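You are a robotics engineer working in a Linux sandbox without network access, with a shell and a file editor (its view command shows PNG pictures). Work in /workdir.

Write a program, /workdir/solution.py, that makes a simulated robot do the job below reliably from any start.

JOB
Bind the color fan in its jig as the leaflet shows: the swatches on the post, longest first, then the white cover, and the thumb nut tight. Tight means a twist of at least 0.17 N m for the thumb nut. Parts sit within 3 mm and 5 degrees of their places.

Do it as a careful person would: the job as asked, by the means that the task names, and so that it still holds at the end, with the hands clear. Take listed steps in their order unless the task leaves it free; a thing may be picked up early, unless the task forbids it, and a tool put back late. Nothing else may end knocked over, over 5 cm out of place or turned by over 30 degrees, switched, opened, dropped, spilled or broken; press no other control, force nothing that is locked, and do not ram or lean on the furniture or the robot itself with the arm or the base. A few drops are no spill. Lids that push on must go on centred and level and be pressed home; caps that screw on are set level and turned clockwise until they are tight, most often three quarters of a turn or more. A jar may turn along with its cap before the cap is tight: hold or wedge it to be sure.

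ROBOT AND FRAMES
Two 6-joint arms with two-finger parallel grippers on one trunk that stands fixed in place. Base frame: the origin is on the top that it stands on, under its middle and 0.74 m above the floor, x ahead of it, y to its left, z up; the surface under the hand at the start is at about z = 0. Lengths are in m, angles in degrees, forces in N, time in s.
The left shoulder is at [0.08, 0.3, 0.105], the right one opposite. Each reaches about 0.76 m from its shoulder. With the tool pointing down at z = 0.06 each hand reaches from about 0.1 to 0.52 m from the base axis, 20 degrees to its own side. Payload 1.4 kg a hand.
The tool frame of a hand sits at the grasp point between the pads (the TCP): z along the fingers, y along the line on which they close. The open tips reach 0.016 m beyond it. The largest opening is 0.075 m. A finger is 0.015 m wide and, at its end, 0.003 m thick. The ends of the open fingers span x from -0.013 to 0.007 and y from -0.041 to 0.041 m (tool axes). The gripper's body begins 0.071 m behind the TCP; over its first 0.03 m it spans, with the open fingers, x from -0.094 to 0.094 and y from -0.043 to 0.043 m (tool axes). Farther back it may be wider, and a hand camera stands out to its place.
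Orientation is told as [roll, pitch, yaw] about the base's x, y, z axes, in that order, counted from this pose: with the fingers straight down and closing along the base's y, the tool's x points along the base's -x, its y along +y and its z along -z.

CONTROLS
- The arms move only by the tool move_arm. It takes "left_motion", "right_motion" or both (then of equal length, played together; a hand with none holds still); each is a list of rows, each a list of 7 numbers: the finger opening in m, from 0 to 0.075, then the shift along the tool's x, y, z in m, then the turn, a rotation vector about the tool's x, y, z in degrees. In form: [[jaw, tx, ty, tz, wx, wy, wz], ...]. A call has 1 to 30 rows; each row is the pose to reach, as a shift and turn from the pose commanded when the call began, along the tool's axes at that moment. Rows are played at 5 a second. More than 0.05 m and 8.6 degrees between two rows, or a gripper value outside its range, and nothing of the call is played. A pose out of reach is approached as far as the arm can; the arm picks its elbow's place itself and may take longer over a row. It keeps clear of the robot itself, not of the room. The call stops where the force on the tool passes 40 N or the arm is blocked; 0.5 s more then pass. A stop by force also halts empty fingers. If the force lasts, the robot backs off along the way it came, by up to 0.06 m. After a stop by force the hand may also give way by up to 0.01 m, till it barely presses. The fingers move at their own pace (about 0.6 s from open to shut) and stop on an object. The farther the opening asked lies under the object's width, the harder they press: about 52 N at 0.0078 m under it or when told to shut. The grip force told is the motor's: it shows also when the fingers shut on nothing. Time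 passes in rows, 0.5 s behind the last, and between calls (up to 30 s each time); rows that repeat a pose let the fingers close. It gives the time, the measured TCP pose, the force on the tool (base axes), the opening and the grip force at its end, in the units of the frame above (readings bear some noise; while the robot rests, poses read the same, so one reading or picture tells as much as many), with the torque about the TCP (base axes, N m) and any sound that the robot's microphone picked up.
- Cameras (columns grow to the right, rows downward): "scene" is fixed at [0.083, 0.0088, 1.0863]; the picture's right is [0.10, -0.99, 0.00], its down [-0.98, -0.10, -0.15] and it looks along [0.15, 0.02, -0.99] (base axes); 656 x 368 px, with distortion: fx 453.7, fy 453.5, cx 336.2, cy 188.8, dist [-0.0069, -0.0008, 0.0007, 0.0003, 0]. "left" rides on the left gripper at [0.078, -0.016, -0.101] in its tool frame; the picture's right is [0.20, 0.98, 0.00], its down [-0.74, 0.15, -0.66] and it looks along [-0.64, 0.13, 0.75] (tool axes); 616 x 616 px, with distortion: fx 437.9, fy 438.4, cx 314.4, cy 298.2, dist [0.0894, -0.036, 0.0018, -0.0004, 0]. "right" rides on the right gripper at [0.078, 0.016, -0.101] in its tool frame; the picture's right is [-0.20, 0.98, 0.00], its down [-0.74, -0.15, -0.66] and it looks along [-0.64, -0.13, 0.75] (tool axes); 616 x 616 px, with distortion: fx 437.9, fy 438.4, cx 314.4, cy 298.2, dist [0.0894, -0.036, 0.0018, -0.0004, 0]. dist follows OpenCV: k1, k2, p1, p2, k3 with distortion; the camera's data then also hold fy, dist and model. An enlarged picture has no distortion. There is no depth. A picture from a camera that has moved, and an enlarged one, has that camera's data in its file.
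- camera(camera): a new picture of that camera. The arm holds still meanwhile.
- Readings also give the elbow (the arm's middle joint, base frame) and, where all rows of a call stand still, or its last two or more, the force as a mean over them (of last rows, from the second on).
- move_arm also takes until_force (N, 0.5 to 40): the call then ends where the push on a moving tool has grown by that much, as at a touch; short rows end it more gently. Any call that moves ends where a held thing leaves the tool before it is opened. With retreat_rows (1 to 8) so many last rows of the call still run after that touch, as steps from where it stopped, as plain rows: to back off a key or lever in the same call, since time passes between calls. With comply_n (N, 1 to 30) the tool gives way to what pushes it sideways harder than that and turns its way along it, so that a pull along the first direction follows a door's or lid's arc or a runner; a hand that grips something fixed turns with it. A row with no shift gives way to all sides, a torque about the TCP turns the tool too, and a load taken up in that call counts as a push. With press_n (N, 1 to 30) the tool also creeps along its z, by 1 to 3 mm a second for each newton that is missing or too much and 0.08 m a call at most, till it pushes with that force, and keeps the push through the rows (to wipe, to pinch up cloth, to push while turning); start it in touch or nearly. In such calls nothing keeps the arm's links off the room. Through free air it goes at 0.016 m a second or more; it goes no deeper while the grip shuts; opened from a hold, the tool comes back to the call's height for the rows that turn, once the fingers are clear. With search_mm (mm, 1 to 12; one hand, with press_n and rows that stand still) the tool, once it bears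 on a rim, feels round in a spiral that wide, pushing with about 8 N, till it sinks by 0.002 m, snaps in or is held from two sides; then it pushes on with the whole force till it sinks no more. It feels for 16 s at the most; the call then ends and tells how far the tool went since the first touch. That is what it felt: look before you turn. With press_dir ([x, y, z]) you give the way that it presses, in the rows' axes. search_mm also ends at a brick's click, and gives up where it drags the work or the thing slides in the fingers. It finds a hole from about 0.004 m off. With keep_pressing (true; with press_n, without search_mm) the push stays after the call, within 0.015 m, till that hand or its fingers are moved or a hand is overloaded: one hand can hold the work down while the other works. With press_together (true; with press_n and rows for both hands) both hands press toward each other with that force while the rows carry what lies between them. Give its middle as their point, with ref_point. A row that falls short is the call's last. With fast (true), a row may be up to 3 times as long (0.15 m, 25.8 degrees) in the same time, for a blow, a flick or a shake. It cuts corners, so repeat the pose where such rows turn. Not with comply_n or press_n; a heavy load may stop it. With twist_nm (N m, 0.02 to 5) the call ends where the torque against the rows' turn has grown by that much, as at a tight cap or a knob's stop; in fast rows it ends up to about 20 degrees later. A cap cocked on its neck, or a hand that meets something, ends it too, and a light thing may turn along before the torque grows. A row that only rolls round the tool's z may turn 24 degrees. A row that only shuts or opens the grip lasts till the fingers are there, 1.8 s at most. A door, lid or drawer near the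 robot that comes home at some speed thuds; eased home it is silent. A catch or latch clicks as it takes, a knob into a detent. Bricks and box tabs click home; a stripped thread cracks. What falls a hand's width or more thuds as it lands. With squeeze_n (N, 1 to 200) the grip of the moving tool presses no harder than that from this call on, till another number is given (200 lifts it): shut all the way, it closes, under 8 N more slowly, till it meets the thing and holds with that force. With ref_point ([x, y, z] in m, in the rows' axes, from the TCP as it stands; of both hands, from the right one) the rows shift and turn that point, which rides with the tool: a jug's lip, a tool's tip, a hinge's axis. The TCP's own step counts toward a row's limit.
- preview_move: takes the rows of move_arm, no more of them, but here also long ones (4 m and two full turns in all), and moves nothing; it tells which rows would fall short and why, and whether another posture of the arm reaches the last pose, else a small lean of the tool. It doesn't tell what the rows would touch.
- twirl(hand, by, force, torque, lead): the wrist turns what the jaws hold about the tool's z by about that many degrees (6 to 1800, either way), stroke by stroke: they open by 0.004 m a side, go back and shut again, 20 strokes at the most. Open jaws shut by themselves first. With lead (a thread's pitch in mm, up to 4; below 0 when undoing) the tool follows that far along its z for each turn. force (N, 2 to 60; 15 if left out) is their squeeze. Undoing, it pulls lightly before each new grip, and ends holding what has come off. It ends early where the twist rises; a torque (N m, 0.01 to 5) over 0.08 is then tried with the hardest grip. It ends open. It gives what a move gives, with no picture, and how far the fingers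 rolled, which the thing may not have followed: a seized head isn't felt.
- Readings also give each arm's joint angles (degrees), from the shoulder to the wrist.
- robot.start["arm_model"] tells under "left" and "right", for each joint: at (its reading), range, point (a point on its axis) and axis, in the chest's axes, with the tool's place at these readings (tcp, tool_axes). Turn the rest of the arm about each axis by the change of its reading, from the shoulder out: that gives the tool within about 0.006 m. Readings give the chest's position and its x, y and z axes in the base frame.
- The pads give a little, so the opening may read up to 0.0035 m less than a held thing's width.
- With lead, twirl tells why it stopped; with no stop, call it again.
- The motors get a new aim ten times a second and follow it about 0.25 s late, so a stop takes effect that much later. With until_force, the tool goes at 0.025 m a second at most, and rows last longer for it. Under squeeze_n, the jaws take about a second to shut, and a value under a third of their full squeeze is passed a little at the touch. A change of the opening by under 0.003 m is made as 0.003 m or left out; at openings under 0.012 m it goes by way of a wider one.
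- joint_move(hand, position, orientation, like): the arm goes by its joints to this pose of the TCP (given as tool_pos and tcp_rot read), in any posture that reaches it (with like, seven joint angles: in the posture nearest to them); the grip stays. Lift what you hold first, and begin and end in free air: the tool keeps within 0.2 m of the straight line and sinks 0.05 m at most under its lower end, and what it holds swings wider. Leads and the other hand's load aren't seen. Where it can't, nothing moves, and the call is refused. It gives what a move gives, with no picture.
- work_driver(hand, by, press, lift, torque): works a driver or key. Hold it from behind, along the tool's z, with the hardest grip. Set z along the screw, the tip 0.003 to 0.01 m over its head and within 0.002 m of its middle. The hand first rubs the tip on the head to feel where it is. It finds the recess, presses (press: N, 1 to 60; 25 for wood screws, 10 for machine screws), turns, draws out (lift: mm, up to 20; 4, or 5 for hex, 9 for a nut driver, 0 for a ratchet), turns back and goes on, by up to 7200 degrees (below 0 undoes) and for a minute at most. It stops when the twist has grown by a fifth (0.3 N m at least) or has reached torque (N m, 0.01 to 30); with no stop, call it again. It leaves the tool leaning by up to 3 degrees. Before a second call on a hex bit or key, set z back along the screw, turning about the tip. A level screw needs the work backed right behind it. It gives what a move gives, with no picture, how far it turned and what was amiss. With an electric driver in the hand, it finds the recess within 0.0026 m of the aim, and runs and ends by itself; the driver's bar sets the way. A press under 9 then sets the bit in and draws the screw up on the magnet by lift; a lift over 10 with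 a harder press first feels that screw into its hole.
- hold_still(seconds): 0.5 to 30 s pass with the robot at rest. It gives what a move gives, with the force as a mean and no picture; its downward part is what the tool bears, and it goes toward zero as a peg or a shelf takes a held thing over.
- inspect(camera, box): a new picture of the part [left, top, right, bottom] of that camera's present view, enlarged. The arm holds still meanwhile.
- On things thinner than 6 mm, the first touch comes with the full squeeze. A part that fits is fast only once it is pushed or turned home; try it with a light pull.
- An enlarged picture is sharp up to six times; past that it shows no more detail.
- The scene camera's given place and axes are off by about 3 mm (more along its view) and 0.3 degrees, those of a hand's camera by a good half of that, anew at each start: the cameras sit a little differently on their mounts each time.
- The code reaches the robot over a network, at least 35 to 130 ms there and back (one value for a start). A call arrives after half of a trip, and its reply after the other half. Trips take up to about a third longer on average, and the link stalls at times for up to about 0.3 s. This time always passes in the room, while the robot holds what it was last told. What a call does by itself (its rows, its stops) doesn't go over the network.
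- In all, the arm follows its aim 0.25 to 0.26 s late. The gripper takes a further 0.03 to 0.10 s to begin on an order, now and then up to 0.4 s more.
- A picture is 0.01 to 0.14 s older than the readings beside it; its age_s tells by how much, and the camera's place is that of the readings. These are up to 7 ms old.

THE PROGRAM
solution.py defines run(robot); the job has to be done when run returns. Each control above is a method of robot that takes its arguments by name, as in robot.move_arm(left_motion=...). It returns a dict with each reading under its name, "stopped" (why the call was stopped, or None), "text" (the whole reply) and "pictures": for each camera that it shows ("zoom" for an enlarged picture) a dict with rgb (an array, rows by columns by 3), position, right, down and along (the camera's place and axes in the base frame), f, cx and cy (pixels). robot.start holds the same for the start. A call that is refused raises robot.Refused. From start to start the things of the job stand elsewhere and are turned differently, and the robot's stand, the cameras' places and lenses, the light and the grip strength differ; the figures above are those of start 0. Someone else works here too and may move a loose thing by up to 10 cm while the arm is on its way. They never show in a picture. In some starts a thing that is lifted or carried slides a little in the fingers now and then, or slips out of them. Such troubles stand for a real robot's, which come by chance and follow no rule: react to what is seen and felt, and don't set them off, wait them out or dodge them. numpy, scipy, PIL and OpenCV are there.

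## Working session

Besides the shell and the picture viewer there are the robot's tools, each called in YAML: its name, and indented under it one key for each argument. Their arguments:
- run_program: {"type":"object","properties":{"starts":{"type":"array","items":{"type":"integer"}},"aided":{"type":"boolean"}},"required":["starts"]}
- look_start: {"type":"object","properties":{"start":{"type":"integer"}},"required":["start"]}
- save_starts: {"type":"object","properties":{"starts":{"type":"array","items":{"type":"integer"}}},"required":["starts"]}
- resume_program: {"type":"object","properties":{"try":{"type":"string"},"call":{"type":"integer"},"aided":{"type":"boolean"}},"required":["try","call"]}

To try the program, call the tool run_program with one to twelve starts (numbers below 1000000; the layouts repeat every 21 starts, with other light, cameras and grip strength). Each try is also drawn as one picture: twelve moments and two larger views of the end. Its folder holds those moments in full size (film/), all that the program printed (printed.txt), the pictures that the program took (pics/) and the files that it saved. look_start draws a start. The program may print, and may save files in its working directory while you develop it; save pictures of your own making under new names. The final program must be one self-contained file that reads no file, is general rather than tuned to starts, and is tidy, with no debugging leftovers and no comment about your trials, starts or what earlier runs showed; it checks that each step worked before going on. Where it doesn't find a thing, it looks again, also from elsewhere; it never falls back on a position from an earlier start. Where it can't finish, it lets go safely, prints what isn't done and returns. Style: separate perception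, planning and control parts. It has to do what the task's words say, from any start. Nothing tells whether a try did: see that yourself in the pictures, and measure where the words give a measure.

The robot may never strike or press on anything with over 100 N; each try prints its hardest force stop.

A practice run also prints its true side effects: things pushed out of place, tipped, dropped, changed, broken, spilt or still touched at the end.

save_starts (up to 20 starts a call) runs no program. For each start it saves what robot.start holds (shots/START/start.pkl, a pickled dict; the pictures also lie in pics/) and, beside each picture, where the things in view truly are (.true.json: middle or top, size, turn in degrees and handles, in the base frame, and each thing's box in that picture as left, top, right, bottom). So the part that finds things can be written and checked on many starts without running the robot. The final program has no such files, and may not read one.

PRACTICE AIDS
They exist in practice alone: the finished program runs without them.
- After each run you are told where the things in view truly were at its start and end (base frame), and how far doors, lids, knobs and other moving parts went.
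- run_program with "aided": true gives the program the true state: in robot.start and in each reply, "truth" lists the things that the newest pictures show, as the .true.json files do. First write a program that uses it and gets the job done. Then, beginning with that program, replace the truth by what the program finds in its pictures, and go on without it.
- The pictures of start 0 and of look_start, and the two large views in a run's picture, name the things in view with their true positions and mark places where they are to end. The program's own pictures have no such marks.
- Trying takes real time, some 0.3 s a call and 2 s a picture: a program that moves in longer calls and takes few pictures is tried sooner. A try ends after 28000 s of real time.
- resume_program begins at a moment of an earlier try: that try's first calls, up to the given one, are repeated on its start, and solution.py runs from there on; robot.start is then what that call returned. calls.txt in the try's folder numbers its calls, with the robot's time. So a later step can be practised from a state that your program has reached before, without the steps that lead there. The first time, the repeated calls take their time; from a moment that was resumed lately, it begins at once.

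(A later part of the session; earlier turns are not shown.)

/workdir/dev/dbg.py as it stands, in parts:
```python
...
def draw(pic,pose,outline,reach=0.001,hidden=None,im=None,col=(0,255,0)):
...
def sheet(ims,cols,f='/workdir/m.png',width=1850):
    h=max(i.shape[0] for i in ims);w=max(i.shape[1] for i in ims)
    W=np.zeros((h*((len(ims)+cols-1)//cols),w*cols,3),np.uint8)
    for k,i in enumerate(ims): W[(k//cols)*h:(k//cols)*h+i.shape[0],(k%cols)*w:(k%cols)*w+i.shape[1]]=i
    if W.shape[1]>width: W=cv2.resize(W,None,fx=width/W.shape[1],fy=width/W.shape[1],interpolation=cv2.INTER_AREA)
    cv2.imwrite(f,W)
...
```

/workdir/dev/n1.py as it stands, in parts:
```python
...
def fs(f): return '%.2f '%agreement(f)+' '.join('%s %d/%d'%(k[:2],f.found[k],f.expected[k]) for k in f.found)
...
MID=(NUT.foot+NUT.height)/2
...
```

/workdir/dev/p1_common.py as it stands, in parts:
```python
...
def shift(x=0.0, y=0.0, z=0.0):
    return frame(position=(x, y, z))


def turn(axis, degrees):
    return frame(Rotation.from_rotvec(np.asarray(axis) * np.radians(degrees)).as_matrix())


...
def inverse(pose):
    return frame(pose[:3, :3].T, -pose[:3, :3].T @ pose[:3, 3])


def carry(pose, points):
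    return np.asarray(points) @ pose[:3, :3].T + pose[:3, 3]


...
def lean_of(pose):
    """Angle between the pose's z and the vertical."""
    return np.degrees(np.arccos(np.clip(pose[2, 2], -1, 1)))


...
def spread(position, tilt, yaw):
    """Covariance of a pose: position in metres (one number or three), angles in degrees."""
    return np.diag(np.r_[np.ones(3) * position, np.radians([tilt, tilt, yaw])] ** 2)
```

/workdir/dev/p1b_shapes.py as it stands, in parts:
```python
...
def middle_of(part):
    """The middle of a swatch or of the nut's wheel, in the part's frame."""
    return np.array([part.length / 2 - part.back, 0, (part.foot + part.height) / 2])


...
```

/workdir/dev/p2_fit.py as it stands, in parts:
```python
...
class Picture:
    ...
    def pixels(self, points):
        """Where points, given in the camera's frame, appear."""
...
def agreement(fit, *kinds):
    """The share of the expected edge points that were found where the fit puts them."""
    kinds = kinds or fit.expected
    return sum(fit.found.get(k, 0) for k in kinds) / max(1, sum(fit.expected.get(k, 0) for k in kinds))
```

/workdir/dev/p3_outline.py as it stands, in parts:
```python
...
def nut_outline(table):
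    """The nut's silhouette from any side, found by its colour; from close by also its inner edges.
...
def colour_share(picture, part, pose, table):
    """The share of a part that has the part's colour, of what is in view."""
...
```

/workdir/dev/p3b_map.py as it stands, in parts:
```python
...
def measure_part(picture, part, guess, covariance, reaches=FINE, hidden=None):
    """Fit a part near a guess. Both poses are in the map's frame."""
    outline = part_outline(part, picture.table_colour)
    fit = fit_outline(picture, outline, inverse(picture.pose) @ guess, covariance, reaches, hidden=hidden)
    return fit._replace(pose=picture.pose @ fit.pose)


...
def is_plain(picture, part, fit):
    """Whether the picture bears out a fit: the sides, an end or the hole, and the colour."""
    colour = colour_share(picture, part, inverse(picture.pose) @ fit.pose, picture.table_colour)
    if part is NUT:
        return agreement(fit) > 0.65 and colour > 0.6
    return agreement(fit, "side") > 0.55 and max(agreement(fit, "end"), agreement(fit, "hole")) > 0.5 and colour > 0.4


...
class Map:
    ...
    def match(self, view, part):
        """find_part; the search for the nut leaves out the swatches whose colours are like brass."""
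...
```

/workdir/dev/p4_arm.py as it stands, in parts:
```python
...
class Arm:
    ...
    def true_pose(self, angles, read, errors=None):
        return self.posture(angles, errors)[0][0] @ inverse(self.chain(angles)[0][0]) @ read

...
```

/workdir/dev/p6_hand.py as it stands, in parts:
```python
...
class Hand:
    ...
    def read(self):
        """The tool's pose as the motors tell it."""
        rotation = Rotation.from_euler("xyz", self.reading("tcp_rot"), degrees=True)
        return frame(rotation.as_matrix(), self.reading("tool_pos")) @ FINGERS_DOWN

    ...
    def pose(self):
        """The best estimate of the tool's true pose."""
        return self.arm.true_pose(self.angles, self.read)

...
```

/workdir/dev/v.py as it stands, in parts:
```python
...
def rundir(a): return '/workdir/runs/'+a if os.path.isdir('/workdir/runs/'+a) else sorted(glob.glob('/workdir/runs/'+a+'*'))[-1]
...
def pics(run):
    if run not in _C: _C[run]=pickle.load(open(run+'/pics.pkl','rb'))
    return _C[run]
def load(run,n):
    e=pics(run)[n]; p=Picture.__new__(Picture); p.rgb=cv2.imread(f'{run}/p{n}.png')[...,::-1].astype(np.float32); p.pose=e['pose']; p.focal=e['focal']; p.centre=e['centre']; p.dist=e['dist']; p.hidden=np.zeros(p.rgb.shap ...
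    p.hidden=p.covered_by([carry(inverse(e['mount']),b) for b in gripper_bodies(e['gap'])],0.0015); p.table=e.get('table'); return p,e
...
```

```bash
cd /workdir; cat dev/n1.py; echo ------; cat dev/n2.py; echo -----; cat dev/trace.py; echo ----; cat dev/e14.py; echo ----; cat dev/f1.py; cat dev/v.py; nproc
```

```text
exec(open('/workdir/dev/v.py').read().split("if __name__")[0])
def fs(f): return '%.2f '%agreement(f)+' '.join('%s %d/%d'%(k[:2],f.found[k],f.expected[k]) for k in f.found)
def support(f): return 3*sum(f.found.values())-2*sum(f.expected.values())
MID=(NUT.foot+NUT.height)/2
FLIP=shift(z=MID)@turn(Y,180)@shift(z=-MID)
if __name__=='__main__':
    run=rundir('026_start17'); ims=[]
    for n in (69,71,75,78,89):
        p,e=load(run,n); pose=[v for k,v in e['fits'] if k=='thumb nut'][-1]
        for q in (pose,pose@FLIP):
            f=measure_part(p,NUT,q,spread(0.004,4,4),COARSE); print(n,fs(f),support(f),'z %.1f lean %.1f'%(f.pose[2,3]*1e3,lean_of(f.pose)),is_plain(p,NUT,f))
        im=draw(p,inverse(p.pose)@f.pose,nut_outline(p.table_colour)); c=p.pixels(carry(inverse(p.pose)@f.pose,MID*Z)).astype(int); r=60 if e['region'] is None else 180
        ims.append(cv2.resize(im[max(c[1]-r,0):c[1]+r,c[0]-r:c[0]+r],(480,480)))
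        if e['region'] is not None:
            for b in (0.0036,0.0038,0.004,0.0042,0.0044):
                COLLAR_BORE=b; g=measure_part(p,NUT,f.pose,spread(0.001,1,1),(0.0008,0.0005,0.0003)); t=trace_edges(p,inverse(p.pose)@g.pose,ring_edges('h',0*Z,b,contrast,True,24),0.0005,p.hidden); print('  bore',b,fs(g),'mean miss px %.2f'%np.median(np.sum((t[1]-p.pixels(carry(inverse(p.pose)@g.pose,t[0])))*t[2],1)))
            COLLAR_BORE=0.0042
    sheet(ims,3)
------
exec(open('/workdir/dev/n1.py').read().split("if __name__=='__main__':\n    run=")[0])
from multiprocessing import Pool
def one(name):
    run='/workdir/runs/'+name; out=[]; rng=np.random.default_rng(0)
    for n,e in enumerate(pics(run)):
        F=[v for k,v in e['fits'] if k=='thumb nut']
        if not F: continue
        pose=F[-1]; p,_=load(run,n)
        f=measure_part(p,NUT,shift(*rng.normal(0,0.001,3))@pose,spread(0.003,1,1.5),(0.005,*FINE))
        a=measure_part(p,NUT,pose,spread(0.004,4,4),FINE); b=measure_part(p,NUT,pose@FLIP,spread(0.004,4,4),FINE)
        out.append((name,n,e['region'] is not None,e['part'] is not None,bool(is_plain(p,NUT,f)),gap_between(pose,f.pose)[0]*1e3,agreement(f),support(a),support(b),fs(a),fs(b),unit((inverse(pose)@p.pose)[:3,3])[2],(inverse(pose)@p.pose)[2,3]))
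    return out
names=[os.path.basename(d) for d in sorted(glob.glob('/workdir/runs/02[346]_*')) if os.path.exists(d+'/pics.pkl')]
with Pool(2) as P: R=sum(P.map(one,names),[])
pickle.dump(R,open('/tmp/n2.pkl','wb'))
down=lambda x:x[0]=='026_start17' and x[1]>=68
for lab,sel in(('up wide',lambda x:not down(x) and not x[2]),('up zoom',lambda x:not down(x) and x[2]),('down wide',lambda x:down(x) and not x[2] and x[4]),('down zoom',lambda x:down(x) and x[2])):
    r=[x for x in R if sel(x)]; d=np.array([x[7]-x[8] for x in r if x[4]])
    print(lab,len(r),'plain',sum(x[4] for x in r),'moved',np.percentile([x[5] for x in r],[50,90,99]).round(2),'agree',np.percentile([x[6] for x in r],[0,1,10,50]).round(2),'up-down',np.percentile(d,[0,1,10,50,90,100]).round(0))
for x in R:
    if not down(x) and (not x[4] or x[7]-x[8]<25): print(x[0],x[1],x[2],x[4],'%.1f'%x[5],x[7],x[8],x[9],'|',x[10],'%.2f'%x[11])
-----


# ---- debugging hooks
import time,traceback
PICS=[]
def _wrap(cls,name,show):
    f=getattr(cls,name) if cls else globals()[name]
    def g(*a,**k):
        try: r=f(*a,**k)
        except Trouble as e: print('   !',name,e); raise
        t=show(r,*a,**k)
        if t is not None: print(t)
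        return r
    if cls: setattr(cls,name,g)
    else: globals()[name]=g
def _fs(f): return '%.2f '%agreement(f)+' '.join('%s %d/%d'%(k[:2],f.found[k],f.expected[k]) for k in f.found)
def _pl(p): return '(%.0f %.0f %.1f y%.1f l%.1f)'%(*p[:3,3]*1e3,yaw_of(p),lean_of(p))
def _gd(g): R=g.pose; return 'x%.0f h%.0f p%.0f r%.0f d%.1f'%(carry(R,TIP*Z)[0]*1e3,np.degrees(np.arctan2(R[0,1],R[1,1])),-np.degrees(np.arcsin(R[2,0])),np.degrees(np.arcsin(R[2,1])),depth_of(SWATCHES[0],R)*1e3)
def _look(p,h,region=None):
    p.n=len(PICS); p.call=h.robot.n
    PICS.append(dict(call=h.robot.n,side=h.side,pose=p.pose,focal=p.focal,centre=p.centre,dist=p.dist,mount=h.mount,gap=h.gap,part=h.part and h.part.name,held=h.held,region=region,fits=[],read=h.read,aim=h.aim,stack=len(JOB[0].world.stack)))
    cv2.imwrite('p%d.png'%p.n,p.rgb[...,::-1].astype(np.uint8),[cv2.IMWRITE_PNG_COMPRESSION,1])
def _fit(kind):
    def show(f,p,*a,**k):
        if hasattr(p,'n') and f is not None: PICS[p.n]['fits'].append((a[0].name if kind=='part' else 'jig',f.pose))
        p.last=getattr(p,'last',{}); p.last[kind]=f; LAST[kind]=(getattr(p,'n',-1),f)
    return show
LAST={}; JOB=[]
def _lf(kind): n,f=LAST[kind]; return 'p%d '%n+(_fs(f) if f is not None else 'none')
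_wrap(Hand,'look',_look); _wrap(None,'measure_part',_fit('part')); _wrap(None,'measure_jig',_fit('jig'))
_wrap(Planner,'choose',lambda r,s,part:'#%d PLAN %s %s'%(JOB[0].robot.n,part.name,r and '%s %s %s'%(r.side,_gd(r.grasp),'' if r.spot is None else _pl(r.spot))))
_wrap(Map,'read_overview',lambda r,w,p:'overview %d pics jig %s leaflet %s '%(len(p),w.jig is not None and _pl(w.jig),w.leaflet is not None and _pl(w.leaflet))+' '.join(k.colour+_pl(v) for k,v in w.loose.items()))
_wrap(Map,'locate',lambda r,w,p,part:' locate p%d %s'%(p.n,r and _pl(r.pose)+' '+_fs(r)))
_wrap(None,'measure_nut',lambda r,p,g:'  nut p%d %s %s'%(p.n,_pl(r.pose),_fs(r)) if hasattr(p,'n') and PICS[p.n]['region'] else None)
_wrap(Hand,'learn',lambda r,h,fit,*a:LAST.update(learn=fit))
_wrap(Job,'calibrate',lambda r,j,h:' calibrated %s p%d %s %s'%(h.side,len(PICS)-1,_fs(LAST['learn']),st(inverse(j.world.jig)@LAST['learn'].pose)))
_wrap(Job,'follow',lambda r,j,h,part,pose:' follow %s tips %s %s'%(_pl(r),(carry(inverse(r)@h.pose,TIP*Z)*1e3).round(1),_lf('part')))
def _on(j,h,jig): return '%s lag %s'%(st(inverse(jig)@h.pose@h.held),((h.read-h.aim)[:3,3]*1e3).round(1))
def _vj(r,j,h,jig):
    LAST['J']=r; return ' #%d post %s held %s jig %s | %s | %s'%(j.robot.n,_on(j,h,r),(h.held[:3,3]*1e3).round(1),((inverse(j.world.jig)@r)[:3,3]*1e3).round(1),_lf('part'),_lf('jig'))
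_wrap(Job,'view_jig',_vj)
_wrap(Hand,'wriggle',lambda r,h,g,rad:' #%d wriggled %s'%(h.robot.n,_on(0,h,LAST['J'])))
_wrap(Hand,'dab',lambda r,h,g,l:' #%d dabbed %s'%(h.robot.n,_on(0,h,LAST['J'])))
_wrap(Hand,'nudge',lambda r,h,g,p=0:' #%d nudged %s'%(h.robot.n,_on(0,h,LAST['J'])) if h.part and h.height_over(LAST['J'])<0.048 else None)
_wrap(Job,'check_hold',lambda r,j,h,p,anew=False:' held %s depth %.1f %s'%(st(h.held)[:21],depth_of(h.part,inverse(h.held))*1e3,_lf('part')) if anew or LAST['part'][0]!=p.n else None)
_wrap(Job,'is_seated',lambda r,j,h,part,jig:' SEATED %s %s %s %s t=%.0f'%(r,part.name,st(inverse(LAST['jig'][1].pose@shift(z=part.seat))@LAST['part'][1].pose) if LAST['jig'][1] else 'nojig',_lf('part'),h.readings['clock']))
_wrap(Hand,'screw',lambda r,h,d,t:' #%d screw %d met %s free %s'%(h.robot.n,d,r,h.free_twists[-1:]))
_wrap(Hand,'strain',lambda r,h,d,t:' #%d STRAIN %.2f free %s'%(h.robot.n,r,h.free_twists))
_wrap(Job,'grip',lambda r,j,h,part,pose,g:' gripped z %.1f'%(h.height_over(LAST['J'])*1e3) if part is NUT and 'J' in LAST else None)
_init=Job.__init__
def _init2(s,robot): _init(s,robot); JOB.append(s)
Job.__init__=_init2
_run=run
def _state(j): return dict(world=dict(jig=j.world.jig,leaflet=j.world.leaflet,loose={k.name:v for k,v in j.world.loose.items()},rests={k.name:v for k,v in j.world.rests.items()},nut_height=j.world.nut_height,stack=[k.name for k in j.world.stack]),hands={k:dict(errors=h.arm.errors,doubt=h.arm.doubt,mount=h.mount,jaw=h.jaw,cal=h.calibrated,part=h.part and h.part.name,held=h.held) for k,h in j.hands.items()})
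def _restore(j,s):
    N={p.name:p for p in PARTS}; w=s['world']; W=j.world; W.jig,W.leaflet=w['jig'],w['leaflet']; W.loose={N[k]:v for k,v in w['loose'].items()}; W.rests={N[k]:v for k,v in w['rests'].items()}; W.stack=[N[k] for k in w['stack']]; W.nut_height=w.get('nut_height',POST_TOP)
    for k,d in s['hands'].items(): h=j.hands[k]; h.arm.errors,h.arm.doubt,h.mount,h.jaw,h.calibrated,h.part,h.held=d['errors'],d['doubt'],d['mount'],d['jaw'],d['cal'],d['part'] and N[d['part']],d['held']
STATES={}
_try=Job.try_part
def _try2(j,part): STATES[j.robot.n]=_state(j); pickle.dump(STATES,open('states.pkl','wb')); pickle.dump(PICS,open('pics.pkl','wb')); return _try(j,part)
_tt=Job.tighten
def _tt2(j,h,jig): STATES[j.robot.n]=dict(_state(j),jig=jig,aim=h.aim,side=h.side); print('TIGHTEN at',j.robot.n,_on(j,h,jig)); return _tt(j,h,jig)
Job.tighten=_tt2
Job.try_part=_try2
def run(robot):
    out=sys.stdout; sys.stdout=open('log.txt','w',buffering=1); t0=time.time()
    try: _run(Spy(robot))
    except BaseException: traceback.print_exc(file=sys.stdout)
    finally:
        pickle.dump(PICS,open('pics.pkl','wb')); pickle.dump(STATES,open('states.pkl','wb')); print('real time %.0f'%(time.time()-t0)); sys.stdout=out
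        print(''.join(l[:200] for l in open('log.txt').readlines()[-3:]))
def resume_job(robot,folder,start,call):
    S=pickle.load(open(f'/workdir/shots/{start}/start.pkl','rb')); now={k:v for k,v in robot.start.items() if k not in('pictures','arm_model')}
    R=Spy(robot); R.start=S; j=Job(R); s=pickle.load(open(f'/workdir/runs/{folder}/states.pkl','rb'))[call]; _restore(j,s)
    for h in j.hands.values(): h.readings.update(now); h.aim=h.read
    if 'left_tool_pos' not in now: h.readings.update(R.hold_still(seconds=0.5))
    for h in j.hands.values(): h.aim=h.read
    if 'aim' in s: j.hands[s['side']].aim=s['aim']
    return j,s
----

def _tipping(P,goal):
    nut=P.world.loose[NUT]; along=flat(carry(nut,middle_of(NUT)),np.degrees(np.arctan2(nut[1,2],nut[0,2])))
    poses=[turn(Z,spin)@inverse(nut)@across_wheel(along@turn(Z,yaw),p) for spin in range(0,360,15) for yaw in(0,180) for p in TURNING_PITCHES]
    tools=nut@np.array(poses); plans=[]
    for side in P.arms:
        place,cost=P.turning_place(side); costs=cost+P.costs(side,NUT,tools,berth=0.02)+5*np.abs(tools[:,2,1])
        for i,p in itertools.product(np.flatnonzero(np.isfinite(costs)),TURNING_PITCHES):
            spot=grounded(NUT,across_wheel(place,p)@inverse(poses[i])); plans.append((costs[i]+abs(lean_of(spot)-goal)/3,Plan(side,Grasp(poses[i],0),spot)))
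    return min(plans,key=lambda p:p[0])[1]
def _run(robot):
    j=Job(robot); W=j.world; j.persist(j.find_jig,lambda:W.jig is not None,2); rng=np.random.default_rng(int(abs(W.jig[0,3])*1e5))
    def quarter(goal): j.carry_out(_tipping(j.planner,goal),NUT)
    def drop():
        plan=_tipping(j.planner,rng.choice([60,75])); h=j.take_turn(plan.side); g=plan.grasp.pose
        if not h.calibrated: j.calibrate(h)
        j.grip(h,NUT,j.approach(h,NUT,j.get_over(h,NUT,plan),g),g); j.rise(h)
        j.travel(h,j.planner.hover(h.side,plan.spot@g)); W.loose[NUT]=flat((*plan.spot[:2,3],0),0); h.set_jaw(0.05)
    def mend():
        if NUT not in W.loose and not j.search(lambda:NUT in W.loose): raise Trouble('not found')
        plan=j.planner.choose(NUT)
        if plan is None: del W.loose[NUT]; raise Trouble('no plan')
        if plan.spot is not None: return j.try_part(NUT)
        h=j.take_turn(plan.side)
        if not h.calibrated: j.calibrate(h)
        j.get_over(h,NUT,plan); ok.append(1)
    for k,kind in enumerate(['flip','rim','drop','drop']):
        print('===== mischief',kind)
        try:
            j.free_hands()
            if kind=='flip': quarter(80); quarter(170)
            elif kind=='rim': quarter(80)
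            else: drop()
        except Trouble as t: print('mischief trouble',t)
        print('===== mend'); ok=[]; j.free_hands(); W.loose.pop(NUT,None); j.planner.failures.clear()
        if not j.persist(mend,lambda:ok,9): print('FAILED'); break
    j.withdraw()
----
import sys,re
for d in sys.argv[1:]:
    o='## '+d
    for l in open(f'/workdir/runs/{d}/log.txt'):
        l=l.strip()
        if l.startswith('===== mischief'): o+='\n'+l[15:]+':'
        elif l.startswith('===== mend'): o+=' || '
        elif l.startswith('nut p'): m=re.match(r'nut (p\d+) \((\S+) (\S+) \S+ \S+ l(\d+)',l); o+=' %s(%s %s)l%s'%m.groups()
        elif 'PLAN' in l: m=re.search(r'l(\d+)\.\d\)$',l); o+=' >'+(m.group(1) if m else 'None' if l.endswith('None') else 'post')
        elif l.startswith('overview'): m=re.search(r'brass\((\S+) (\S+)',l); o+=' S'+('(%s %s)'%m.groups() if m else '(none)')
        elif 'rouble' in l: o+=' ['+l.replace('Trouble: ','').replace('the thumb nut ','').replace('has to be taken in another way','way')[:38]+']'
    print(o)
# usage: v.py run n n n ...  (draws logged fits); suffix r = raw
for f in('p1_common','p1b_shapes','p2_fit','p3_outline','p3b_map','dbg'): exec(open(f'/workdir/dev/{f}.py').read())
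import glob
PN={p.name:p for p in PARTS}
def rundir(a): return '/workdir/runs/'+a if os.path.isdir('/workdir/runs/'+a) else sorted(glob.glob('/workdir/runs/'+a+'*'))[-1]
_C={}
def pics(run):
    if run not in _C: _C[run]=pickle.load(open(run+'/pics.pkl','rb'))
    return _C[run]
def load(run,n):
    e=pics(run)[n]; p=Picture.__new__(Picture); p.rgb=cv2.imread(f'{run}/p{n}.png')[...,::-1].astype(np.float32); p.pose=e['pose']; p.focal=e['focal']; p.centre=e['centre']; p.dist=e['dist']; p.hidden=np.zeros(p.rgb.shape[:2],np.uint8)
    p.hidden=p.covered_by([carry(inverse(e['mount']),b) for b in gripper_bodies(e['gap'])],0.0015); p.table=e.get('table'); return p,e
if __name__=='__main__':
    run=rundir(sys.argv[1]); ims=[]
    for a in sys.argv[2:]:
        n=int(a.strip('r')); p,e=load(run,n); im=p.rgb[...,::-1].astype(np.uint8).copy()
        if 'r' not in a:
            im=draw(p,np.eye(4),lambda e,r:[]); hid=p.hidden
            for name,pose in dict(e['fits']).items():
                rel=inverse(p.pose)@pose
                if name=='jig': im=draw(p,rel,jig_outline,im=im,col=(255,255,0),hidden=hid)
                else:
                    im=draw(p,rel,part_outline(PN[name],p.table_colour),im=im)
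                    if e['part']: hid=p.covered_by([carry(rel,body_of(PN[name]))],0.001)
        cv2.putText(im,'p%d'%n,(5,20),0,0.7,(0,255,255),2); ims.append(im)
    sheet(ims,3 if len(ims)!=4 else 2)
2
```

```bash
cd /workdir; python dev/f1.py $(ls runs | grep '^029') ; ls runs | grep '^028'; cat dev/dbg.py
```

```text
## 029_start12 S(391 20)
flip: p2(387 22)l0 p9(417 -256)l89 ||  S(406 -269) >post p16(408 -272)l178 [way.] >105 >105 p18(409 -273)l179 >15 >15 p25(414 -259)l89 >post p32(411 -270)l0
rim: p34(410 -267)l0 ||  S(408 -272) >post p41(404 -278)l87 [way.] >15 >15 p43(404 -281)l90 >post p50(410 -278)l0
drop: p52(408 -280)l0 ||  S(415 -272) >post p57(411 -279)l90 [way.] >15 >15 p59(411 -280)l90 >post p66(413 -273)l0
drop: p68(414 -275)l0 ||  S(418 -286) >post p73(414 -285)l0
## 029_start14 S(164 -202)
flip: p2(162 -199)l3 [mischief trouble is not where it was a] ||  S(130 -288) >None [no plan.] S(130 -288) >None [no plan.] S(130 -288) >None [no plan.] S(130 -288) >None [no plan.] S(130 -288) >None [no plan.] S(130 -288) >None [no plan.] S(130 -288) >None [no plan.] S(130 -288) >None [no plan.] S(130 -288) >None [no plan.]
## 029_start18 S(312 -155)
flip: p2(308 -156)l0 p9(342 -265)l89 ||  S(351 -268) >post p17(352 -268)l179 [way.] >105 >105 p19(352 -269)l179 >15 >15 p26(364 -278)l90 [stopped in row 5 (right hand): the hel] >30 >30 p33(356 -246)l179 [way.] >105 >105 p35(355 -246)l179 >15 >15 p42(347 -283)l90 >post p49(354 -273)l0
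rim: p51(351 -272)l4 [mischief trouble stopped in row 4 (rig] ||  S(349 -272) >post p56(346 -274)l0
drop: p58(345 -273)l4 ||  S(354 -268) >post p63(354 -276)l90 [way.] >15 >15 p65(354 -277)l90 >post p74(355 -273)l1
drop: p76(353 -275)l3 ||  S(352 -281) >post p81(351 -283)l1
## 029_start3 S(120 -462)
flip: p2(125 -471)l4 [mischief trouble is not where it was a] ||  S(none) >post p18(118 -467)l1
rim: p20(122 -463)l4 [mischief trouble is not where it was a] ||  S(none) >post p36(113 -466)l1
drop: p38(114 -464)l2 ||  S(403 -68) >post p43(405 -70)l0
drop: p45(404 -70)l0 [mischief trouble stopped in row 5 (rig] ||  S(400 -66) >post p50(402 -70)l0
## 029_start6 S(166 -146)
flip: p2(163 -145)l0 p11(408 114)l89 [mischief trouble is not seen in the fi] ||  S(none) >0 >0 p20(404 112)l88 [way.] >15 >15 p22(402 109)l91 [way.] >None [no plan.] S(none) >0 >0 p27(405 111)l89 [way.] >15 >15 p29(402 111)l89 >0 >0 p36(384 126)l0 >post p43(350 32)l0
rim: p45(348 32)l0 ||  S(none) >post p53(449 -319)l88 [way.] >15 >15 p55(448 -319)l89 >post p63(435 -334)l23 [way.] >None [no plan.] S(440 -320) >post p65(442 -325)l0
drop: p67(443 -326)l0 ||  S(none) >post p73(442 -320)l91 [way.] >15 >15 p75(440 -321)l92 [way.] >None [no plan.] S(none) >post p78(447 -332)l44 [way.] >4 >4 p80(444 -323)l87 [way.] >15 >15 [is not where it was seen.] >post p83(441 -320)l89 [way.] >15 >15 p85(439 -322)l89 >post p92(442 -333)l0
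drop: p94(442 -332)l1 ||  S(none) >post p100(443 -335)l88 [way.] >15 >15 p102(442 -336)l91 >post p109(440 -324)l0
## 029_start9 S(332 1)
flip: p2(330 5)l1 p9(288 -265)l89 ||  S(294 -271) >post p16(294 -269)l179 [way.] >105 >105 p18(289 -267)l178 >15 >15 p28(296 -253)l89 >post p35(291 -264)l0
rim: p37(289 -261)l0 ||  S(292 -268) >post p44(291 -260)l88 [way.] >15 >15 [is not where it was seen.] >post p47(290 -260)l89 [way.] >30 >30 p49(287 -260)l89 >post p56(291 -258)l0
drop: p58(292 -258)l4 ||  S(295 -286) >post p63(293 -284)l1
drop: p65(293 -281)l4 ||  S(322 -299) >post p70(325 -306)l86 [way.] >15 >15 p72(322 -309)l89 >post p79(324 -305)l0
028_start0
028_start10
028_start14
028_start21
import pickle,sys,os
def draw(pic,pose,outline,reach=0.001,hidden=None,im=None,col=(0,255,0)):
    hidden=pic.hidden if hidden is None else hidden
    if im is None:
        im=pic.rgb[...,::-1].clip(0,255).astype(np.uint8).copy()
        cs,_=cv2.findContours(hidden,cv2.RETR_LIST,cv2.CHAIN_APPROX_NONE); cv2.drawContours(im,cs,-1,(255,0,255),1)
    for e in outline(inverse(pose)[:3,3],reach):
        if not len(e.points): continue
        t=trace_edges(pic,pose,e,reach,hidden)
        if t is None: continue
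        P,px,n,f=t; uv=pic.pixels(carry(pose,P)); m=np.abs(((uv-px)*n).sum(1))
        for a,ok,mm in zip(uv,f,m):
            cv2.circle(im,(int(a[0]*16),int(a[1]*16)),20,col if ok and mm<1.2 else (0,0,255),-1,cv2.LINE_AA,4)
    return im
def tool_read(r,h):
    return frame(Rotation.from_euler('xyz',r[h+'_tcp_rot'],degrees=True).as_matrix(),r[h+'_tool_pos'])@FINGERS_DOWN
def sheet(ims,cols,f='/workdir/m.png',width=1850):
    h=max(i.shape[0] for i in ims);w=max(i.shape[1] for i in ims)
    W=np.zeros((h*((len(ims)+cols-1)//cols),w*cols,3),np.uint8)
    for k,i in enumerate(ims): W[(k//cols)*h:(k//cols)*h+i.shape[0],(k%cols)*w:(k%cols)*w+i.shape[1]]=i
    if W.shape[1]>width: W=cv2.resize(W,None,fx=width/W.shape[1],fy=width/W.shape[1],interpolation=cv2.INTER_AREA)
    cv2.imwrite(f,W)
def st(pose):
    s=to_step(pose); return '[%6.2f %6.2f %6.2f | %5.2f %5.2f %5.2f]'%(*(s[:3]*1e3),*np.degrees(s[3:]))
np.set_printoptions(precision=4,suppress=True,linewidth=200)
class Spy:
    def __init__(s,robot,f='calls.log'): s.r=robot; s.start=robot.start; s.Refused=robot.Refused; s.f=open(f,'w',buffering=1); s.n=0
    def __getattr__(s,name):
        def call(**kw):
            s.n+=1; t0=__import__('time').time(); r=getattr(s.r,name)(**kw); print('%4.1f'%(__import__('time').time()-t0),end=' ',file=s.f)
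            side='left' if ('left_motion' in kw or kw.get('hand')=='left') else 'right'
            if side+'_tool_pos' in r and name!='preview_move':
                m=kw.get(side+'_motion'); o={k:v for k,v in kw.items() if 'motion' not in k}
                a='' if m is None else '%dx jaw %.0f %s %s'%(len(m),m[-1][0]*1e3,(np.array(m[-1][1:4])*1e3).round(1).tolist(),np.round(m[-1][4:],1).tolist())
                print(s.n,'%.1f'%r['clock'],name,side[0],a,o or '','->',(np.array(r[side+'_tool_pos'])*1e3).round(1).tolist(),r[side+'_tcp_rot'],'F',r[side+'_force'],'T',r[side+'_wrist_torque'],'q',[r[side+'_joint angles'][i] for i in(0,1,3,4,5,6)],'%.1f'%(r[side+'_finger_gap']*1e3),r[side+'_grasp_force'],r['stopped'] or '',
                      ' | '.join(l for l in r['text'].split('\n') if not l.startswith(('clock','left_','right_','chest','left joints','right joints','stopped'))),file=s.f)
            else: print(s.n,name,kw if name!='preview_move' else r['text'],file=s.f)
            return r
        return call
```

```bash
cd /workdir; grep -n -E "locate p(21|62|74|77|81) |nut p(22|63|75|78) " runs/029_start6/log.txt; grep -n -B1 -A4 -E "locate p(1|19) " runs/029_start3/log.txt;  grep -n -B1 -A4 -E "locate p(1) " runs/029_start14/log.txt; grep -n -B3 -A3 "stopped in row" runs/029_start18/log.txt runs/029_start3/log.txt | cut -c1-260; grep -n -B8 "not seen in the fingers" runs/029_start6/log.txt | cut -c1-200 | head -30
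```

```text
28: locate p21 (402 110 5.9 y-105.4 l90.2) 0.81 br 16/17 si 56/72
29:  nut p22 (402 109 4.3 y177.2 l91.1) 0.79 si 55/70
81: locate p62 (441 -327 -1.6 y0.4 l0.3) 0.96 br 15/15 ho 24/24 si 59/63
82:  nut p63 (435 -334 -10.2 y0.2 l23.1) 0.82 ho 22/24 si 49/63
104: locate p74 (440 -321 8.6 y-0.2 l93.5) 0.93 si 68/73
105:  nut p75 (440 -321 5.1 y131.3 l92.4) 0.92 si 67/73
111: locate p77 (441 -321 10.7 y-93.3 l89.3) 0.96 br 19/22 ho 24/24 si 69/71
112:  nut p78 (447 -332 2.2 y148.3 l44.4) 0.58 br 11/21 ho 20/24 si 32/63
121: locate p81 None
3- calibrated right p0 0.97 en 77/77 pi 23/26 po 57/61 si 73/73 [ 18.62  -0.18  -0.45 | -2.12 -1.58 -2.73]
4: locate p1 (125 -471 3.4 y150.3 l4.2) 0.95 ho 24/24 si 59/63
5-  nut p2 (125 -471 3.3 y-2.6 l4.7) 0.95 ho 24/24 si 59/63
6-   ! follow the thumb nut is not where it was a moment ago
7-mischief trouble the thumb nut is not where it was a moment ago
8-===== mend
--
13-===== mischief rim
14: locate p19 (122 -463 -0.2 y29.4 l2.7) 0.93 ho 24/24 si 57/63
15-  nut p20 (122 -463 1.4 y-0.7 l4.1) 0.95 ho 24/24 si 59/63
16-   ! follow the thumb nut is not where it was a moment ago
17-mischief trouble the thumb nut is not where it was a moment ago
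18-===== mend
3- calibrated right p0 0.96 en 77/77 pi 29/32 po 68/75 si 91/91 [ -8.11   6.19   1.53 |  0.92  1.68  2.61]
4: locate p1 (163 -201 0.4 y120.7 l2.6) 0.93 ho 24/24 si 57/63
5-  nut p2 (162 -199 2.4 y123.1 l3.2) 0.97 ho 24/24 si 60/63
6-   ! follow the thumb nut is not where it was a moment ago
7-mischief trouble the thumb nut is not where it was a moment ago
8-===== mend
runs/029_start18/log.txt-37- follow (363 -277 14.0 y17.6 l90.9) tips [-3.5  0.9  3. ] p29 0.95 br 9/9 ho 24/24 si 58/63
runs/029_start18/log.txt-38- follow (363 -277 14.1 y17.8 l90.9) tips [-3.9  0.2  3. ] p30 0.95 br 9/9 ho 24/24 si 58/63
runs/029_start18/log.txt-39- follow (363 -277 14.4 y17.5 l90.9) tips [-4.   0.3  5.7] p31 0.94 br 9/9 ho 24/24 si 57/63
runs/029_start18/log.txt:40:Trouble: stopped in row 5 (right hand): the held thing left the tool; the commanded pose is now the measured one.
runs/029_start18/log.txt-41-#115 PLAN thumb nut right x-5 h-170 p70 r0 d-2.1 (349 -266 4.5 y116.3 l30.0)
runs/029_start18/log.txt-42-#115 PLAN thumb nut right x-5 h-170 p70 r0 d-2.1 (349 -266 4.5 y116.3 l30.0)
runs/029_start18/log.txt-43- locate p32 (356 -247 16.0 y179.9 l178.4) 0.80 br 21/40 ho 23/24 si 58/63
--
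runs/029_start18/log.txt-68- follow (350 -270 -1.5 y174.7 l0.5) tips [-1.6 -0.4 31.9] p52 0.94 ho 24/24 si 58/63
runs/029_start18/log.txt-69- follow (350 -270 -0.7 y175.0 l0.8) tips [ 0.2 -3.  16.1] p53 0.92 ho 24/24 si 56/63
runs/029_start18/log.txt-70- follow (350 -270 -0.6 y175.0 l0.9) tips [ 1.5 -4.5  7.2] p54 0.92 ho 24/24 si 56/63
runs/029_start18/log.txt:71:mischief trouble stopped in row 4 (right hand): the held thing left the tool; the commanded pose is now the measured one
runs/029_start18/log.txt-72-===== mend
runs/029_start18/log.txt-73-overview 7 pics jig (413 -180 0.0 y-45.0 l0.0) leaflet (579 -105 0.0 y30.8 l0.0) red(595 -414 12.0 y-36.0 l0.0) orange(172 -7 12.0 y-27.0 l0.0) yellow(118 -133 12.0 y-27.0 l0.0) green(653 -372 12.0 y-36.0 l0.0) blue(160 -78 12.0 y-2
runs/029_start18/log.txt-74-#186 PLAN thumb nut right x0 h-140 p-0 r0 d-3.9 
--
runs/029_start3/log.txt-37- follow (402 -69 -1.2 y30.1 l0.1) tips [ 3.9  0.3 35.4] p46 0.86 br 11/21 ho 24/24 si 61/66
runs/029_start3/log.txt-38- follow (401 -69 -0.6 y30.1 l0.3) tips [ 3.1  3.6 15.8] p47 0.93 br 17/22 ho 24/24 si 66/69
runs/029_start3/log.txt-39- follow (401 -69 -0.7 y30.1 l0.3) tips [1.5 3.6 8.4] p48 0.98 br 20/22 ho 24/24 si 70/70
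runs/029_start3/log.txt:40:mischief trouble stopped in row 5 (right hand): the held thing left the tool; the commanded pose is now the measured one
runs/029_start3/log.txt-41-===== mend
runs/029_start3/log.txt-42-overview 7 pics jig (271 -19 0.0 y-90.0 l0.0) leaflet (462 -0 0.0 y12.9 l0.0) red(400 -309 12.0 y-115.0 l0.0) orange(284 241 12.0 y-82.0 l0.0) yellow(149 215 12.0 y-82.0 l0.0) green(453 -357 12.0 y-115.0 l0.0) blue(219 212 12.0 y-82.
runs/029_start3/log.txt-43-#163 PLAN thumb nut right x0 h-40 p-0 r0 d-3.9 
9- follow (164 -145 1.0 y0.1 l0.5) tips [-2.  -5.2  7.5] p6 1.00 br 21/21 ho 24/24 si 69/69
10- held [  8.67   0.07  18.51 depth -4.0 p8 1.00 br 12/12 ho 24/24 si 40/40
11- calibrated right p9 0.96 en 77/77 pi 27/32 po 71/77 si 93/93 [ -5.50   9.94   1.97 |  1.91  0.09  1.16]
12- locate p10 (408 115 12.4 y153.2 l88.6) 0.95 br 56/59 ho 22/24 si 60/63
13-  nut p11 (408 114 13.2 y132.2 l89.2) 0.92 br 51/59 ho 23/24 si 61/63
14- follow (408 114 12.2 y152.9 l89.7) tips [ 6.5 21.  13.7] p12 0.90 br 46/56 ho 21/24 si 62/63
15- follow (408 114 13.8 y153.0 l88.8) tips [ 3.1  8.5 15.3] p13 0.78 br 36/53 ho 19/24 si 54/63
16- follow (409 113 12.5 y153.1 l88.7) tips [ 1.8 -3.1 14.4] p14 0.75 br 38/47 ho 17/24 si 43/59
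17:   ! check_hold the thumb nut is not seen in the fingers
18:mischief trouble the thumb nut is not seen in the fingers
```

```bash
cd /workdir; cat > dev/n6.py <<'E'
exec(open('/workdir/dev/n1.py').read().split("if __name__=='__main__':\n    run=")[0])
ims=[]
for name,n,m in (('029_start3',3,2),('029_start3',21,20),('029_start6',63,62),('029_start6',78,77),('029_start6',22,21),('029_start6',75,74)):
    run=rundir(name); p,e=load(run,n); q,eq=load(run,m)
    F=[v for k,v in eq['fits'] if k=='thumb nut']
    # best of the logged fits of the previous picture
    fits=[measure_part(q,NUT,v,spread(0.0002,.1,.1),(0.001,)) for v in F]
    g=max(fits,key=lambda fit: sum(fit.found.values()) - 0.6 * sum(fit.expected.values())).pose
    print(name,n,'guess',(g[:3,3]*1e3).round(1),'lean %.1f'%lean_of(g),'eye',(p.pose[:3,3]*1e3).round(0))
    for lab,cov,re in(('tight',spread(0.002,2,1.5),FINE),('follow',spread(0.003,1,1.5),(0.005,*FINE)),('wide',spread(0.008,8,4),COARSE),('zoomfine',spread(0.002,2,2),(0.001,0.0008,0.0005))):
        f=measure_part(p,NUT,g,cov,re); print('   ',lab,(f.pose[:3,3]*1e3).round(1),'lean %.1f'%lean_of(f.pose),fs(f),'col %.2f'%colour_share(p,NUT,inverse(p.pose)@f.pose,p.table_colour))
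    f=measure_part(p,NUT,g,spread(0.003,1,1.5),(0.005,*FINE))
    im=draw(p,inverse(p.pose)@f.pose,nut_outline(p.table_colour)); c=p.pixels(carry(inverse(p.pose)@f.pose,MID*Z)).astype(int); r=70 if e['region'] is None else 220
    ims.append(cv2.resize(im[max(c[1]-r,0):c[1]+r,max(c[0]-r,0):c[0]+r],(480,480)))
sheet(ims,3)
E
python dev/n6.py
```

```text
029_start3 3 guess [ 124.8 -471.2    3.3] lean 4.6 eye [ 125. -455.  170.]
    tight [ 125.1 -471.3    3.3] lean 5.4 0.30 ho 8/24 si 18/63 col 0.41
    follow [ 129.3 -473.2    3.9] lean 4.7 0.26 ho 11/24 si 12/63 col 0.31
    wide [ 115.9 -466.8    1.6] lean 0.4 0.93 ho 24/24 si 57/63 col 1.00
    zoomfine [ 124.9 -470.9    3.4] lean 4.7 0.25 ho 10/24 si 12/63 col 0.42
029_start3 21 guess [ 121.8 -463.1    1.9] lean 2.8 eye [ 135. -474.  170.]
    tight [ 121.7 -463.4    1.8] lean 2.9 0.10 ho 0/24 si 9/63 col 0.42
    follow [ 118.  -464.     3.6] lean 3.0 0.23 ho 5/24 si 15/63 col 0.72
    wide [ 112.5 -464.4   -0.1] lean 2.4 0.84 ho 23/24 si 50/63 col 1.00
    zoomfine [ 122.2 -462.2    1.9] lean 2.7 0.18 ho 3/24 si 13/63 col 0.40
029_start6 63 guess [ 441.4 -326.6   -1.5] lean 0.4 eye [ 482. -263.  191.]
    tight [ 441.5 -326.7   -1.1] lean 0.7 0.99 br 15/15 ho 24/24 si 62/63 col 1.00
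    follow [ 441.5 -326.7   -1.1] lean 0.6 0.99 br 15/15 ho 24/24 si 62/63 col 1.00
    wide [ 441.5 -326.9   -1.4] lean 0.7 1.00 br 15/15 ho 24/24 si 63/63 col 1.00
    zoomfine [ 441.5 -326.7   -0.9] lean 0.8 0.99 br 15/15 ho 24/24 si 62/63 col 1.00
029_start6 78 guess [ 441.4 -321.1   10.7] lean 89.3 eye [ 447. -378.  190.]
    tight [ 441.2 -321.2   11.6] lean 89.4 0.99 br 21/22 ho 24/24 si 71/71 col 1.00
    follow [ 441.2 -321.2   11.6] lean 89.4 1.00 br 22/22 ho 24/24 si 71/71 col 1.00
    wide [ 440.5 -316.2   -2.3] lean 91.7 0.51 br 6/22 ho 7/24 si 46/70 col 1.00
    zoomfine [ 441.2 -321.2   11.7] lean 89.4 0.98 br 20/22 ho 24/24 si 71/71 col 1.00
029_start6 22 guess [402.2 109.6   6. ] lean 90.2 eye [430. 130. 216.]
    tight [402.3 110.    7.2] lean 89.5 0.97 br 22/22 ho 24/24 si 69/72 col 0.96
    follow [401.8 109.6   4.9] lean 91.1 0.78 si 58/74 col 0.96
    wide [401.8 109.5   4.2] lean 91.0 0.79 si 57/72 col 0.95
    zoomfine [402.3 109.9   7.2] lean 89.5 0.97 br 23/23 ho 24/24 si 68/72 col 0.96
029_start6 75 guess [ 439.6 -321.2    8.9] lean 92.7 eye [ 455. -348.  214.]
    tight [ 439.9 -321.5    8.4] lean 89.2 0.93 si 67/72 col 1.00
    follow [ 439.8 -321.1    8.1] lean 92.1 0.88 si 65/74 col 1.00
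    wide [ 440.1 -320.7    5.9] lean 92.8 0.89 si 66/74 col 1.00
    zoomfine [ 439.9 -321.5    9. ] lean 90.1 0.93 si 66/71 col 1.00
```

View /workdir/m.png

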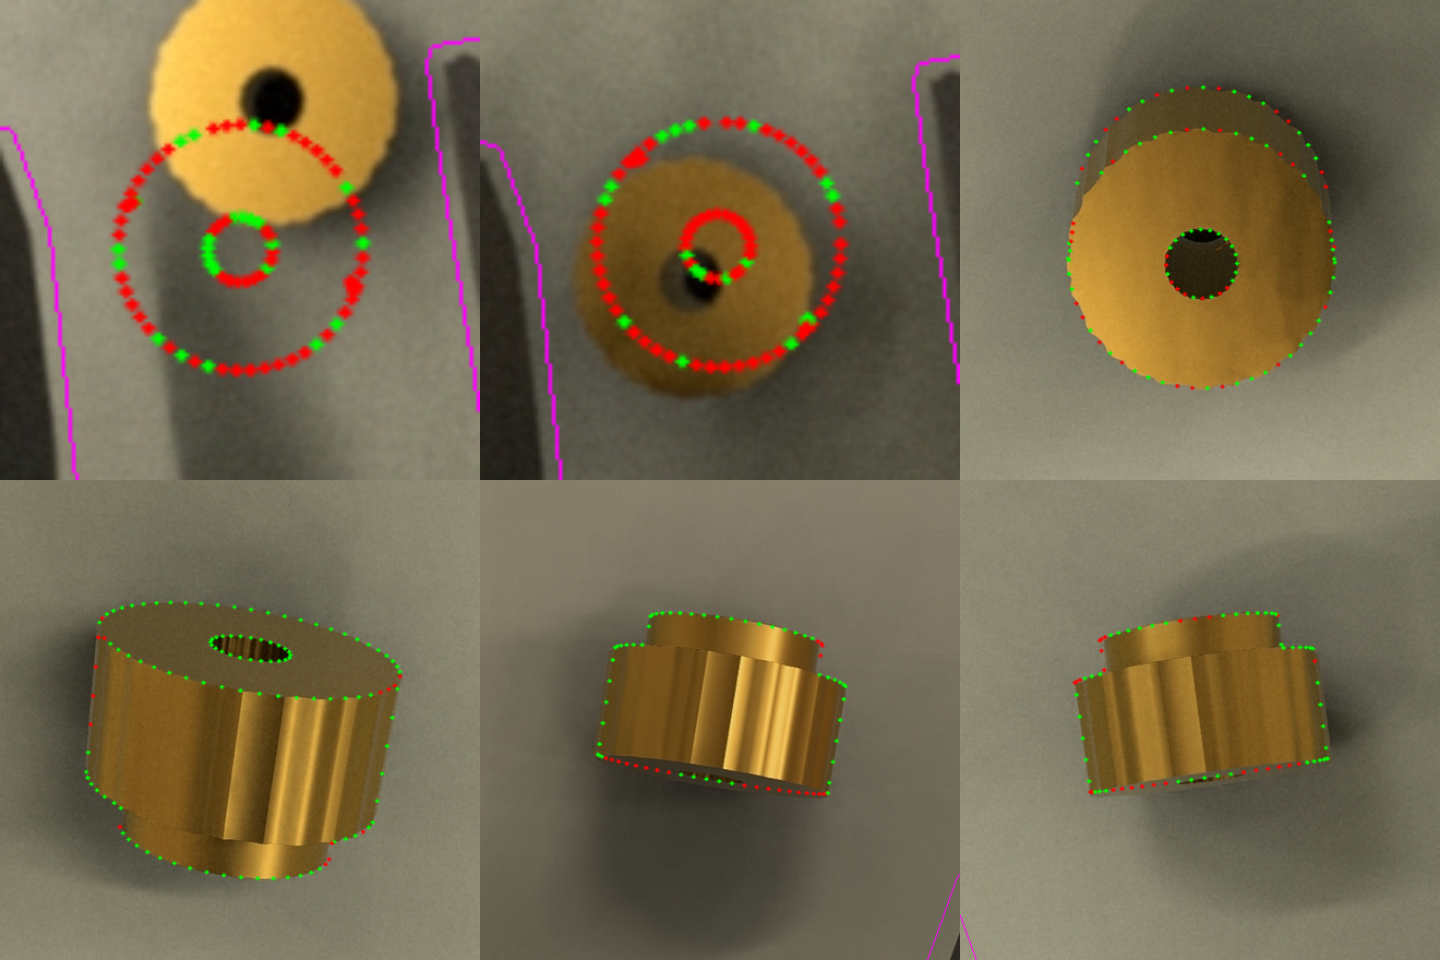

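```bash
cd /workdir; cat > dev/n7.py <<'E'
for f in('p1_common','p1b_shapes','p2_fit','p3_outline','p3b_map','p4_arm','p5_plan','dbg'): exec(open(f'/workdir/dev/{f}.py').read())
import glob,re
rows=[]
for run in sorted(glob.glob('/workdir/runs/02[3469]_*')):
    if not os.path.exists(run+'/states.pkl'): continue
    S=pickle.load(open(run+'/states.pkl','rb')); P=pickle.load(open(run+'/pics.pkl','rb')); L=open(run+'/log.txt').read().split('\n')
    s=int(run.split('start')[1]); 
    if not os.path.exists(f'/workdir/shots/{s}/start.pkl'): continue
    st0=pickle.load(open(f'/workdir/shots/{s}/start.pkl','rb'))
    calls={}
    for l in open(run+'/calls.log'):
        m=re.match(r'\s*\S+ (\d+) \S+ (\S+) (\w) .* q (\[[^\]]*\])',l)
        if m and m.group(2)=='move_arm': calls[int(m.group(1))]=(m.group(3),np.radians(eval(m.group(4))))
    for i,l in enumerate(L):
        m=re.match(r' locate p(\d+) \((\S+) (\S+) (\S+) y\S+ l(\S+)\)',l)
        if not m: continue
        j=i+1; nut=L[j].startswith('  nut')
        if nut: m=re.match(r'  nut p(\d+) \((\S+) (\S+) (\S+) y\S+ l(\S+)\)',L[j]); j+=1
        f=re.match(r' follow \((\S+) (\S+) (\S+) ',L[j])
        if not f: continue
        n=int(m.group(1)); e=P[n]; a=np.array([float(x) for x in m.groups()[1:4]]); b=np.array([float(x) for x in f.groups()])
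        later=[k for k in S if k>e['call']]
        if not later: continue
        arm=Arm(st0['arm_model'][e['side']],np.array(st0['chest position'])); arm.errors=S[min(later)]['hands'][e['side']]['errors']
        c=max(k for k in calls if k<=e['call'] and calls[k][0]==e['side'][0])
        new=arm.true_pose(calls[c][1],e['read'])@e['mount']; a2=carry(new@inverse(e['pose']),a/1e3)*1e3
        rows.append((nut,np.linalg.norm((a-b)[:2]),np.linalg.norm((a2-b)[:2]),float(m.group(5)),os.path.basename(run),n))
for nut in(False,True):
    r=np.array([x[1:3] for x in rows if x[0]==nut]); print('nut' if nut else 'old-nut/swatch',len(r),'as is',np.percentile(r[:,0],[50,90,99,100]).round(1),'re-derived',np.percentile(r[:,1],[50,90,99,100]).round(1))
for x in sorted(rows,key=lambda x:-x[1])[:10]: print(x)
E
python dev/n7.py
```

```text
old-nut/swatch 106 as is [1.  2.2 4.  4.1] re-derived [1.  1.9 3.  3.6]
nut 32 as is [1.4 2.2 3.2 3.2] re-derived [1.4 2.4 3.3 3.6]
(False, np.float64(4.123105625617661), np.float64(2.332758063276557), 1.8, '023_start11', 38)
(False, np.float64(4.0), np.float64(3.561356098450657), 0.3, '026_start5', 77)
(False, np.float64(3.1622776601683795), np.float64(0.257097013452051), 1.2, '023_start18', 14)
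(True, np.float64(3.1622776601683795), np.float64(1.9658006478026604), 0.7, '029_start12', 52)
(True, np.float64(3.1622776601683795), np.float64(3.579883377844482), 89.5, '029_start6', 85)
(False, np.float64(3.0), np.float64(2.973481187153239), 1.2, '026_start17', 64)
(False, np.float64(2.8284271247461903), np.float64(2.649461390659212), 1.0, '023_start5', 52)
(False, np.float64(2.23606797749979), np.float64(2.5161941309954194), 0.3, '023_start14', 14)
(False, np.float64(2.23606797749979), np.float64(1.437789690732185), 1.0, '023_start8', 1)
(False, np.float64(2.23606797749979), np.float64(1.167332273851938), 1.2, '026_start13', 1)
```

```bash
cd /workdir; cat > dev/n8.py <<'E'
exec(open('/workdir/dev/n1.py').read().split("if __name__=='__main__':\n    run=")[0])
import re
from multiprocessing import Pool
def rate(fit): return sum(fit.found.values()) - 0.6 * sum(fit.expected.values())
def poses_of(guess):
    place, from_middle = shift(*carry(guess, middle_of(NUT))), shift(*-middle_of(NUT))
    turns = [(0, 0), (0, 180), *itertools.product(range(0, 360, 30), (50, 90))]
    return [guess] + [place @ turn(Z, yaw) @ turn(Y, lean) @ from_middle for yaw, lean in turns]
def v0(p,g): return max([measure_part(p,NUT,q,spread(0.008,8,4),COARSE) for q in poses_of(g)],key=rate)
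def v1(p,g): return max([measure_part(p,NUT,g,spread(0.002,2,2),FINE)]+[measure_part(p,NUT,q,spread(0.008,8,4),COARSE) for q in poses_of(g)],key=rate)
def v2(p,g): return max([measure_part(p,NUT,q,spread(0.004,8,4),COARSE) for q in poses_of(g)],key=rate)
def v3(p,g):
    fits=[measure_part(p,NUT,q,spread(0.008,8,4),COARSE) for q in poses_of(g)]
    best=sorted(fits,key=rate)[-4:]
    return max(best+[measure_part(p,NUT,q,spread(0.003,4,4),(0.0014,0.001,0.001,0.0007)) for q in [g]+[f.pose for f in best]],key=rate)
def v4(p,g): return max([measure_part(p,NUT,q,spread(0.004,8,4),(0.005,0.003,0.002,0.0014,0.001,0.001,0.0007)) for q in poses_of(g)],key=rate)
def v5(p,g): return max([measure_part(p,NUT,q,spread(0.004,8,4),(0.005,0.003,0.002,0.0014,0.001,0.001,0.0007)) for q in poses_of(g)]+[measure_part(p,NUT,g,spread(0.002,2,2),(0.001,0.0007))],key=rate)
V=[v0,v1,v2,v3,v4,v5]
def one(name):
    run='/workdir/runs/'+name; out=[]; P=pics(run); rng=np.random.default_rng(1)
    for l in open(run+'/log.txt'):
        m=re.match(r' locate p(\d+) ',l)
        if not m: continue
        n=int(m.group(1)); F=[v for k,v in P[n]['fits'] if k=='thumb nut']
        if not F: continue
        p,e=load(run,n); g=F[0]
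        z=load(run,n+1)[0] if n+1<len(P) and P[n+1]['region'] is not None else None
        res=[]
        for v in V:
            f=v(p,g); plain=bool(is_plain(p,NUT,f)); fz=v(z,f.pose) if z is not None else None
            res.append((f.pose,agreement(f),plain,fz and fz.pose,fz and agreement(fz),fz and rate(fz),rate(f)))
        out.append((name,n,res))
    return out
if __name__=='__main__':
    names=[os.path.basename(d) for d in sorted(glob.glob('/workdir/runs/02[789]_*')) if os.path.exists(d+'/pics.pkl')]
    with Pool(2) as P: R=sum(P.map(one,names,1),[])
    pickle.dump(R,open('/tmp/n8.pkl','wb')); print(len(R))
E
time python dev/n8.py
```

```text
Still running in the background as job /tmp/bash_jobs.1000/58ee18c46ab7 (pid 9941).
```

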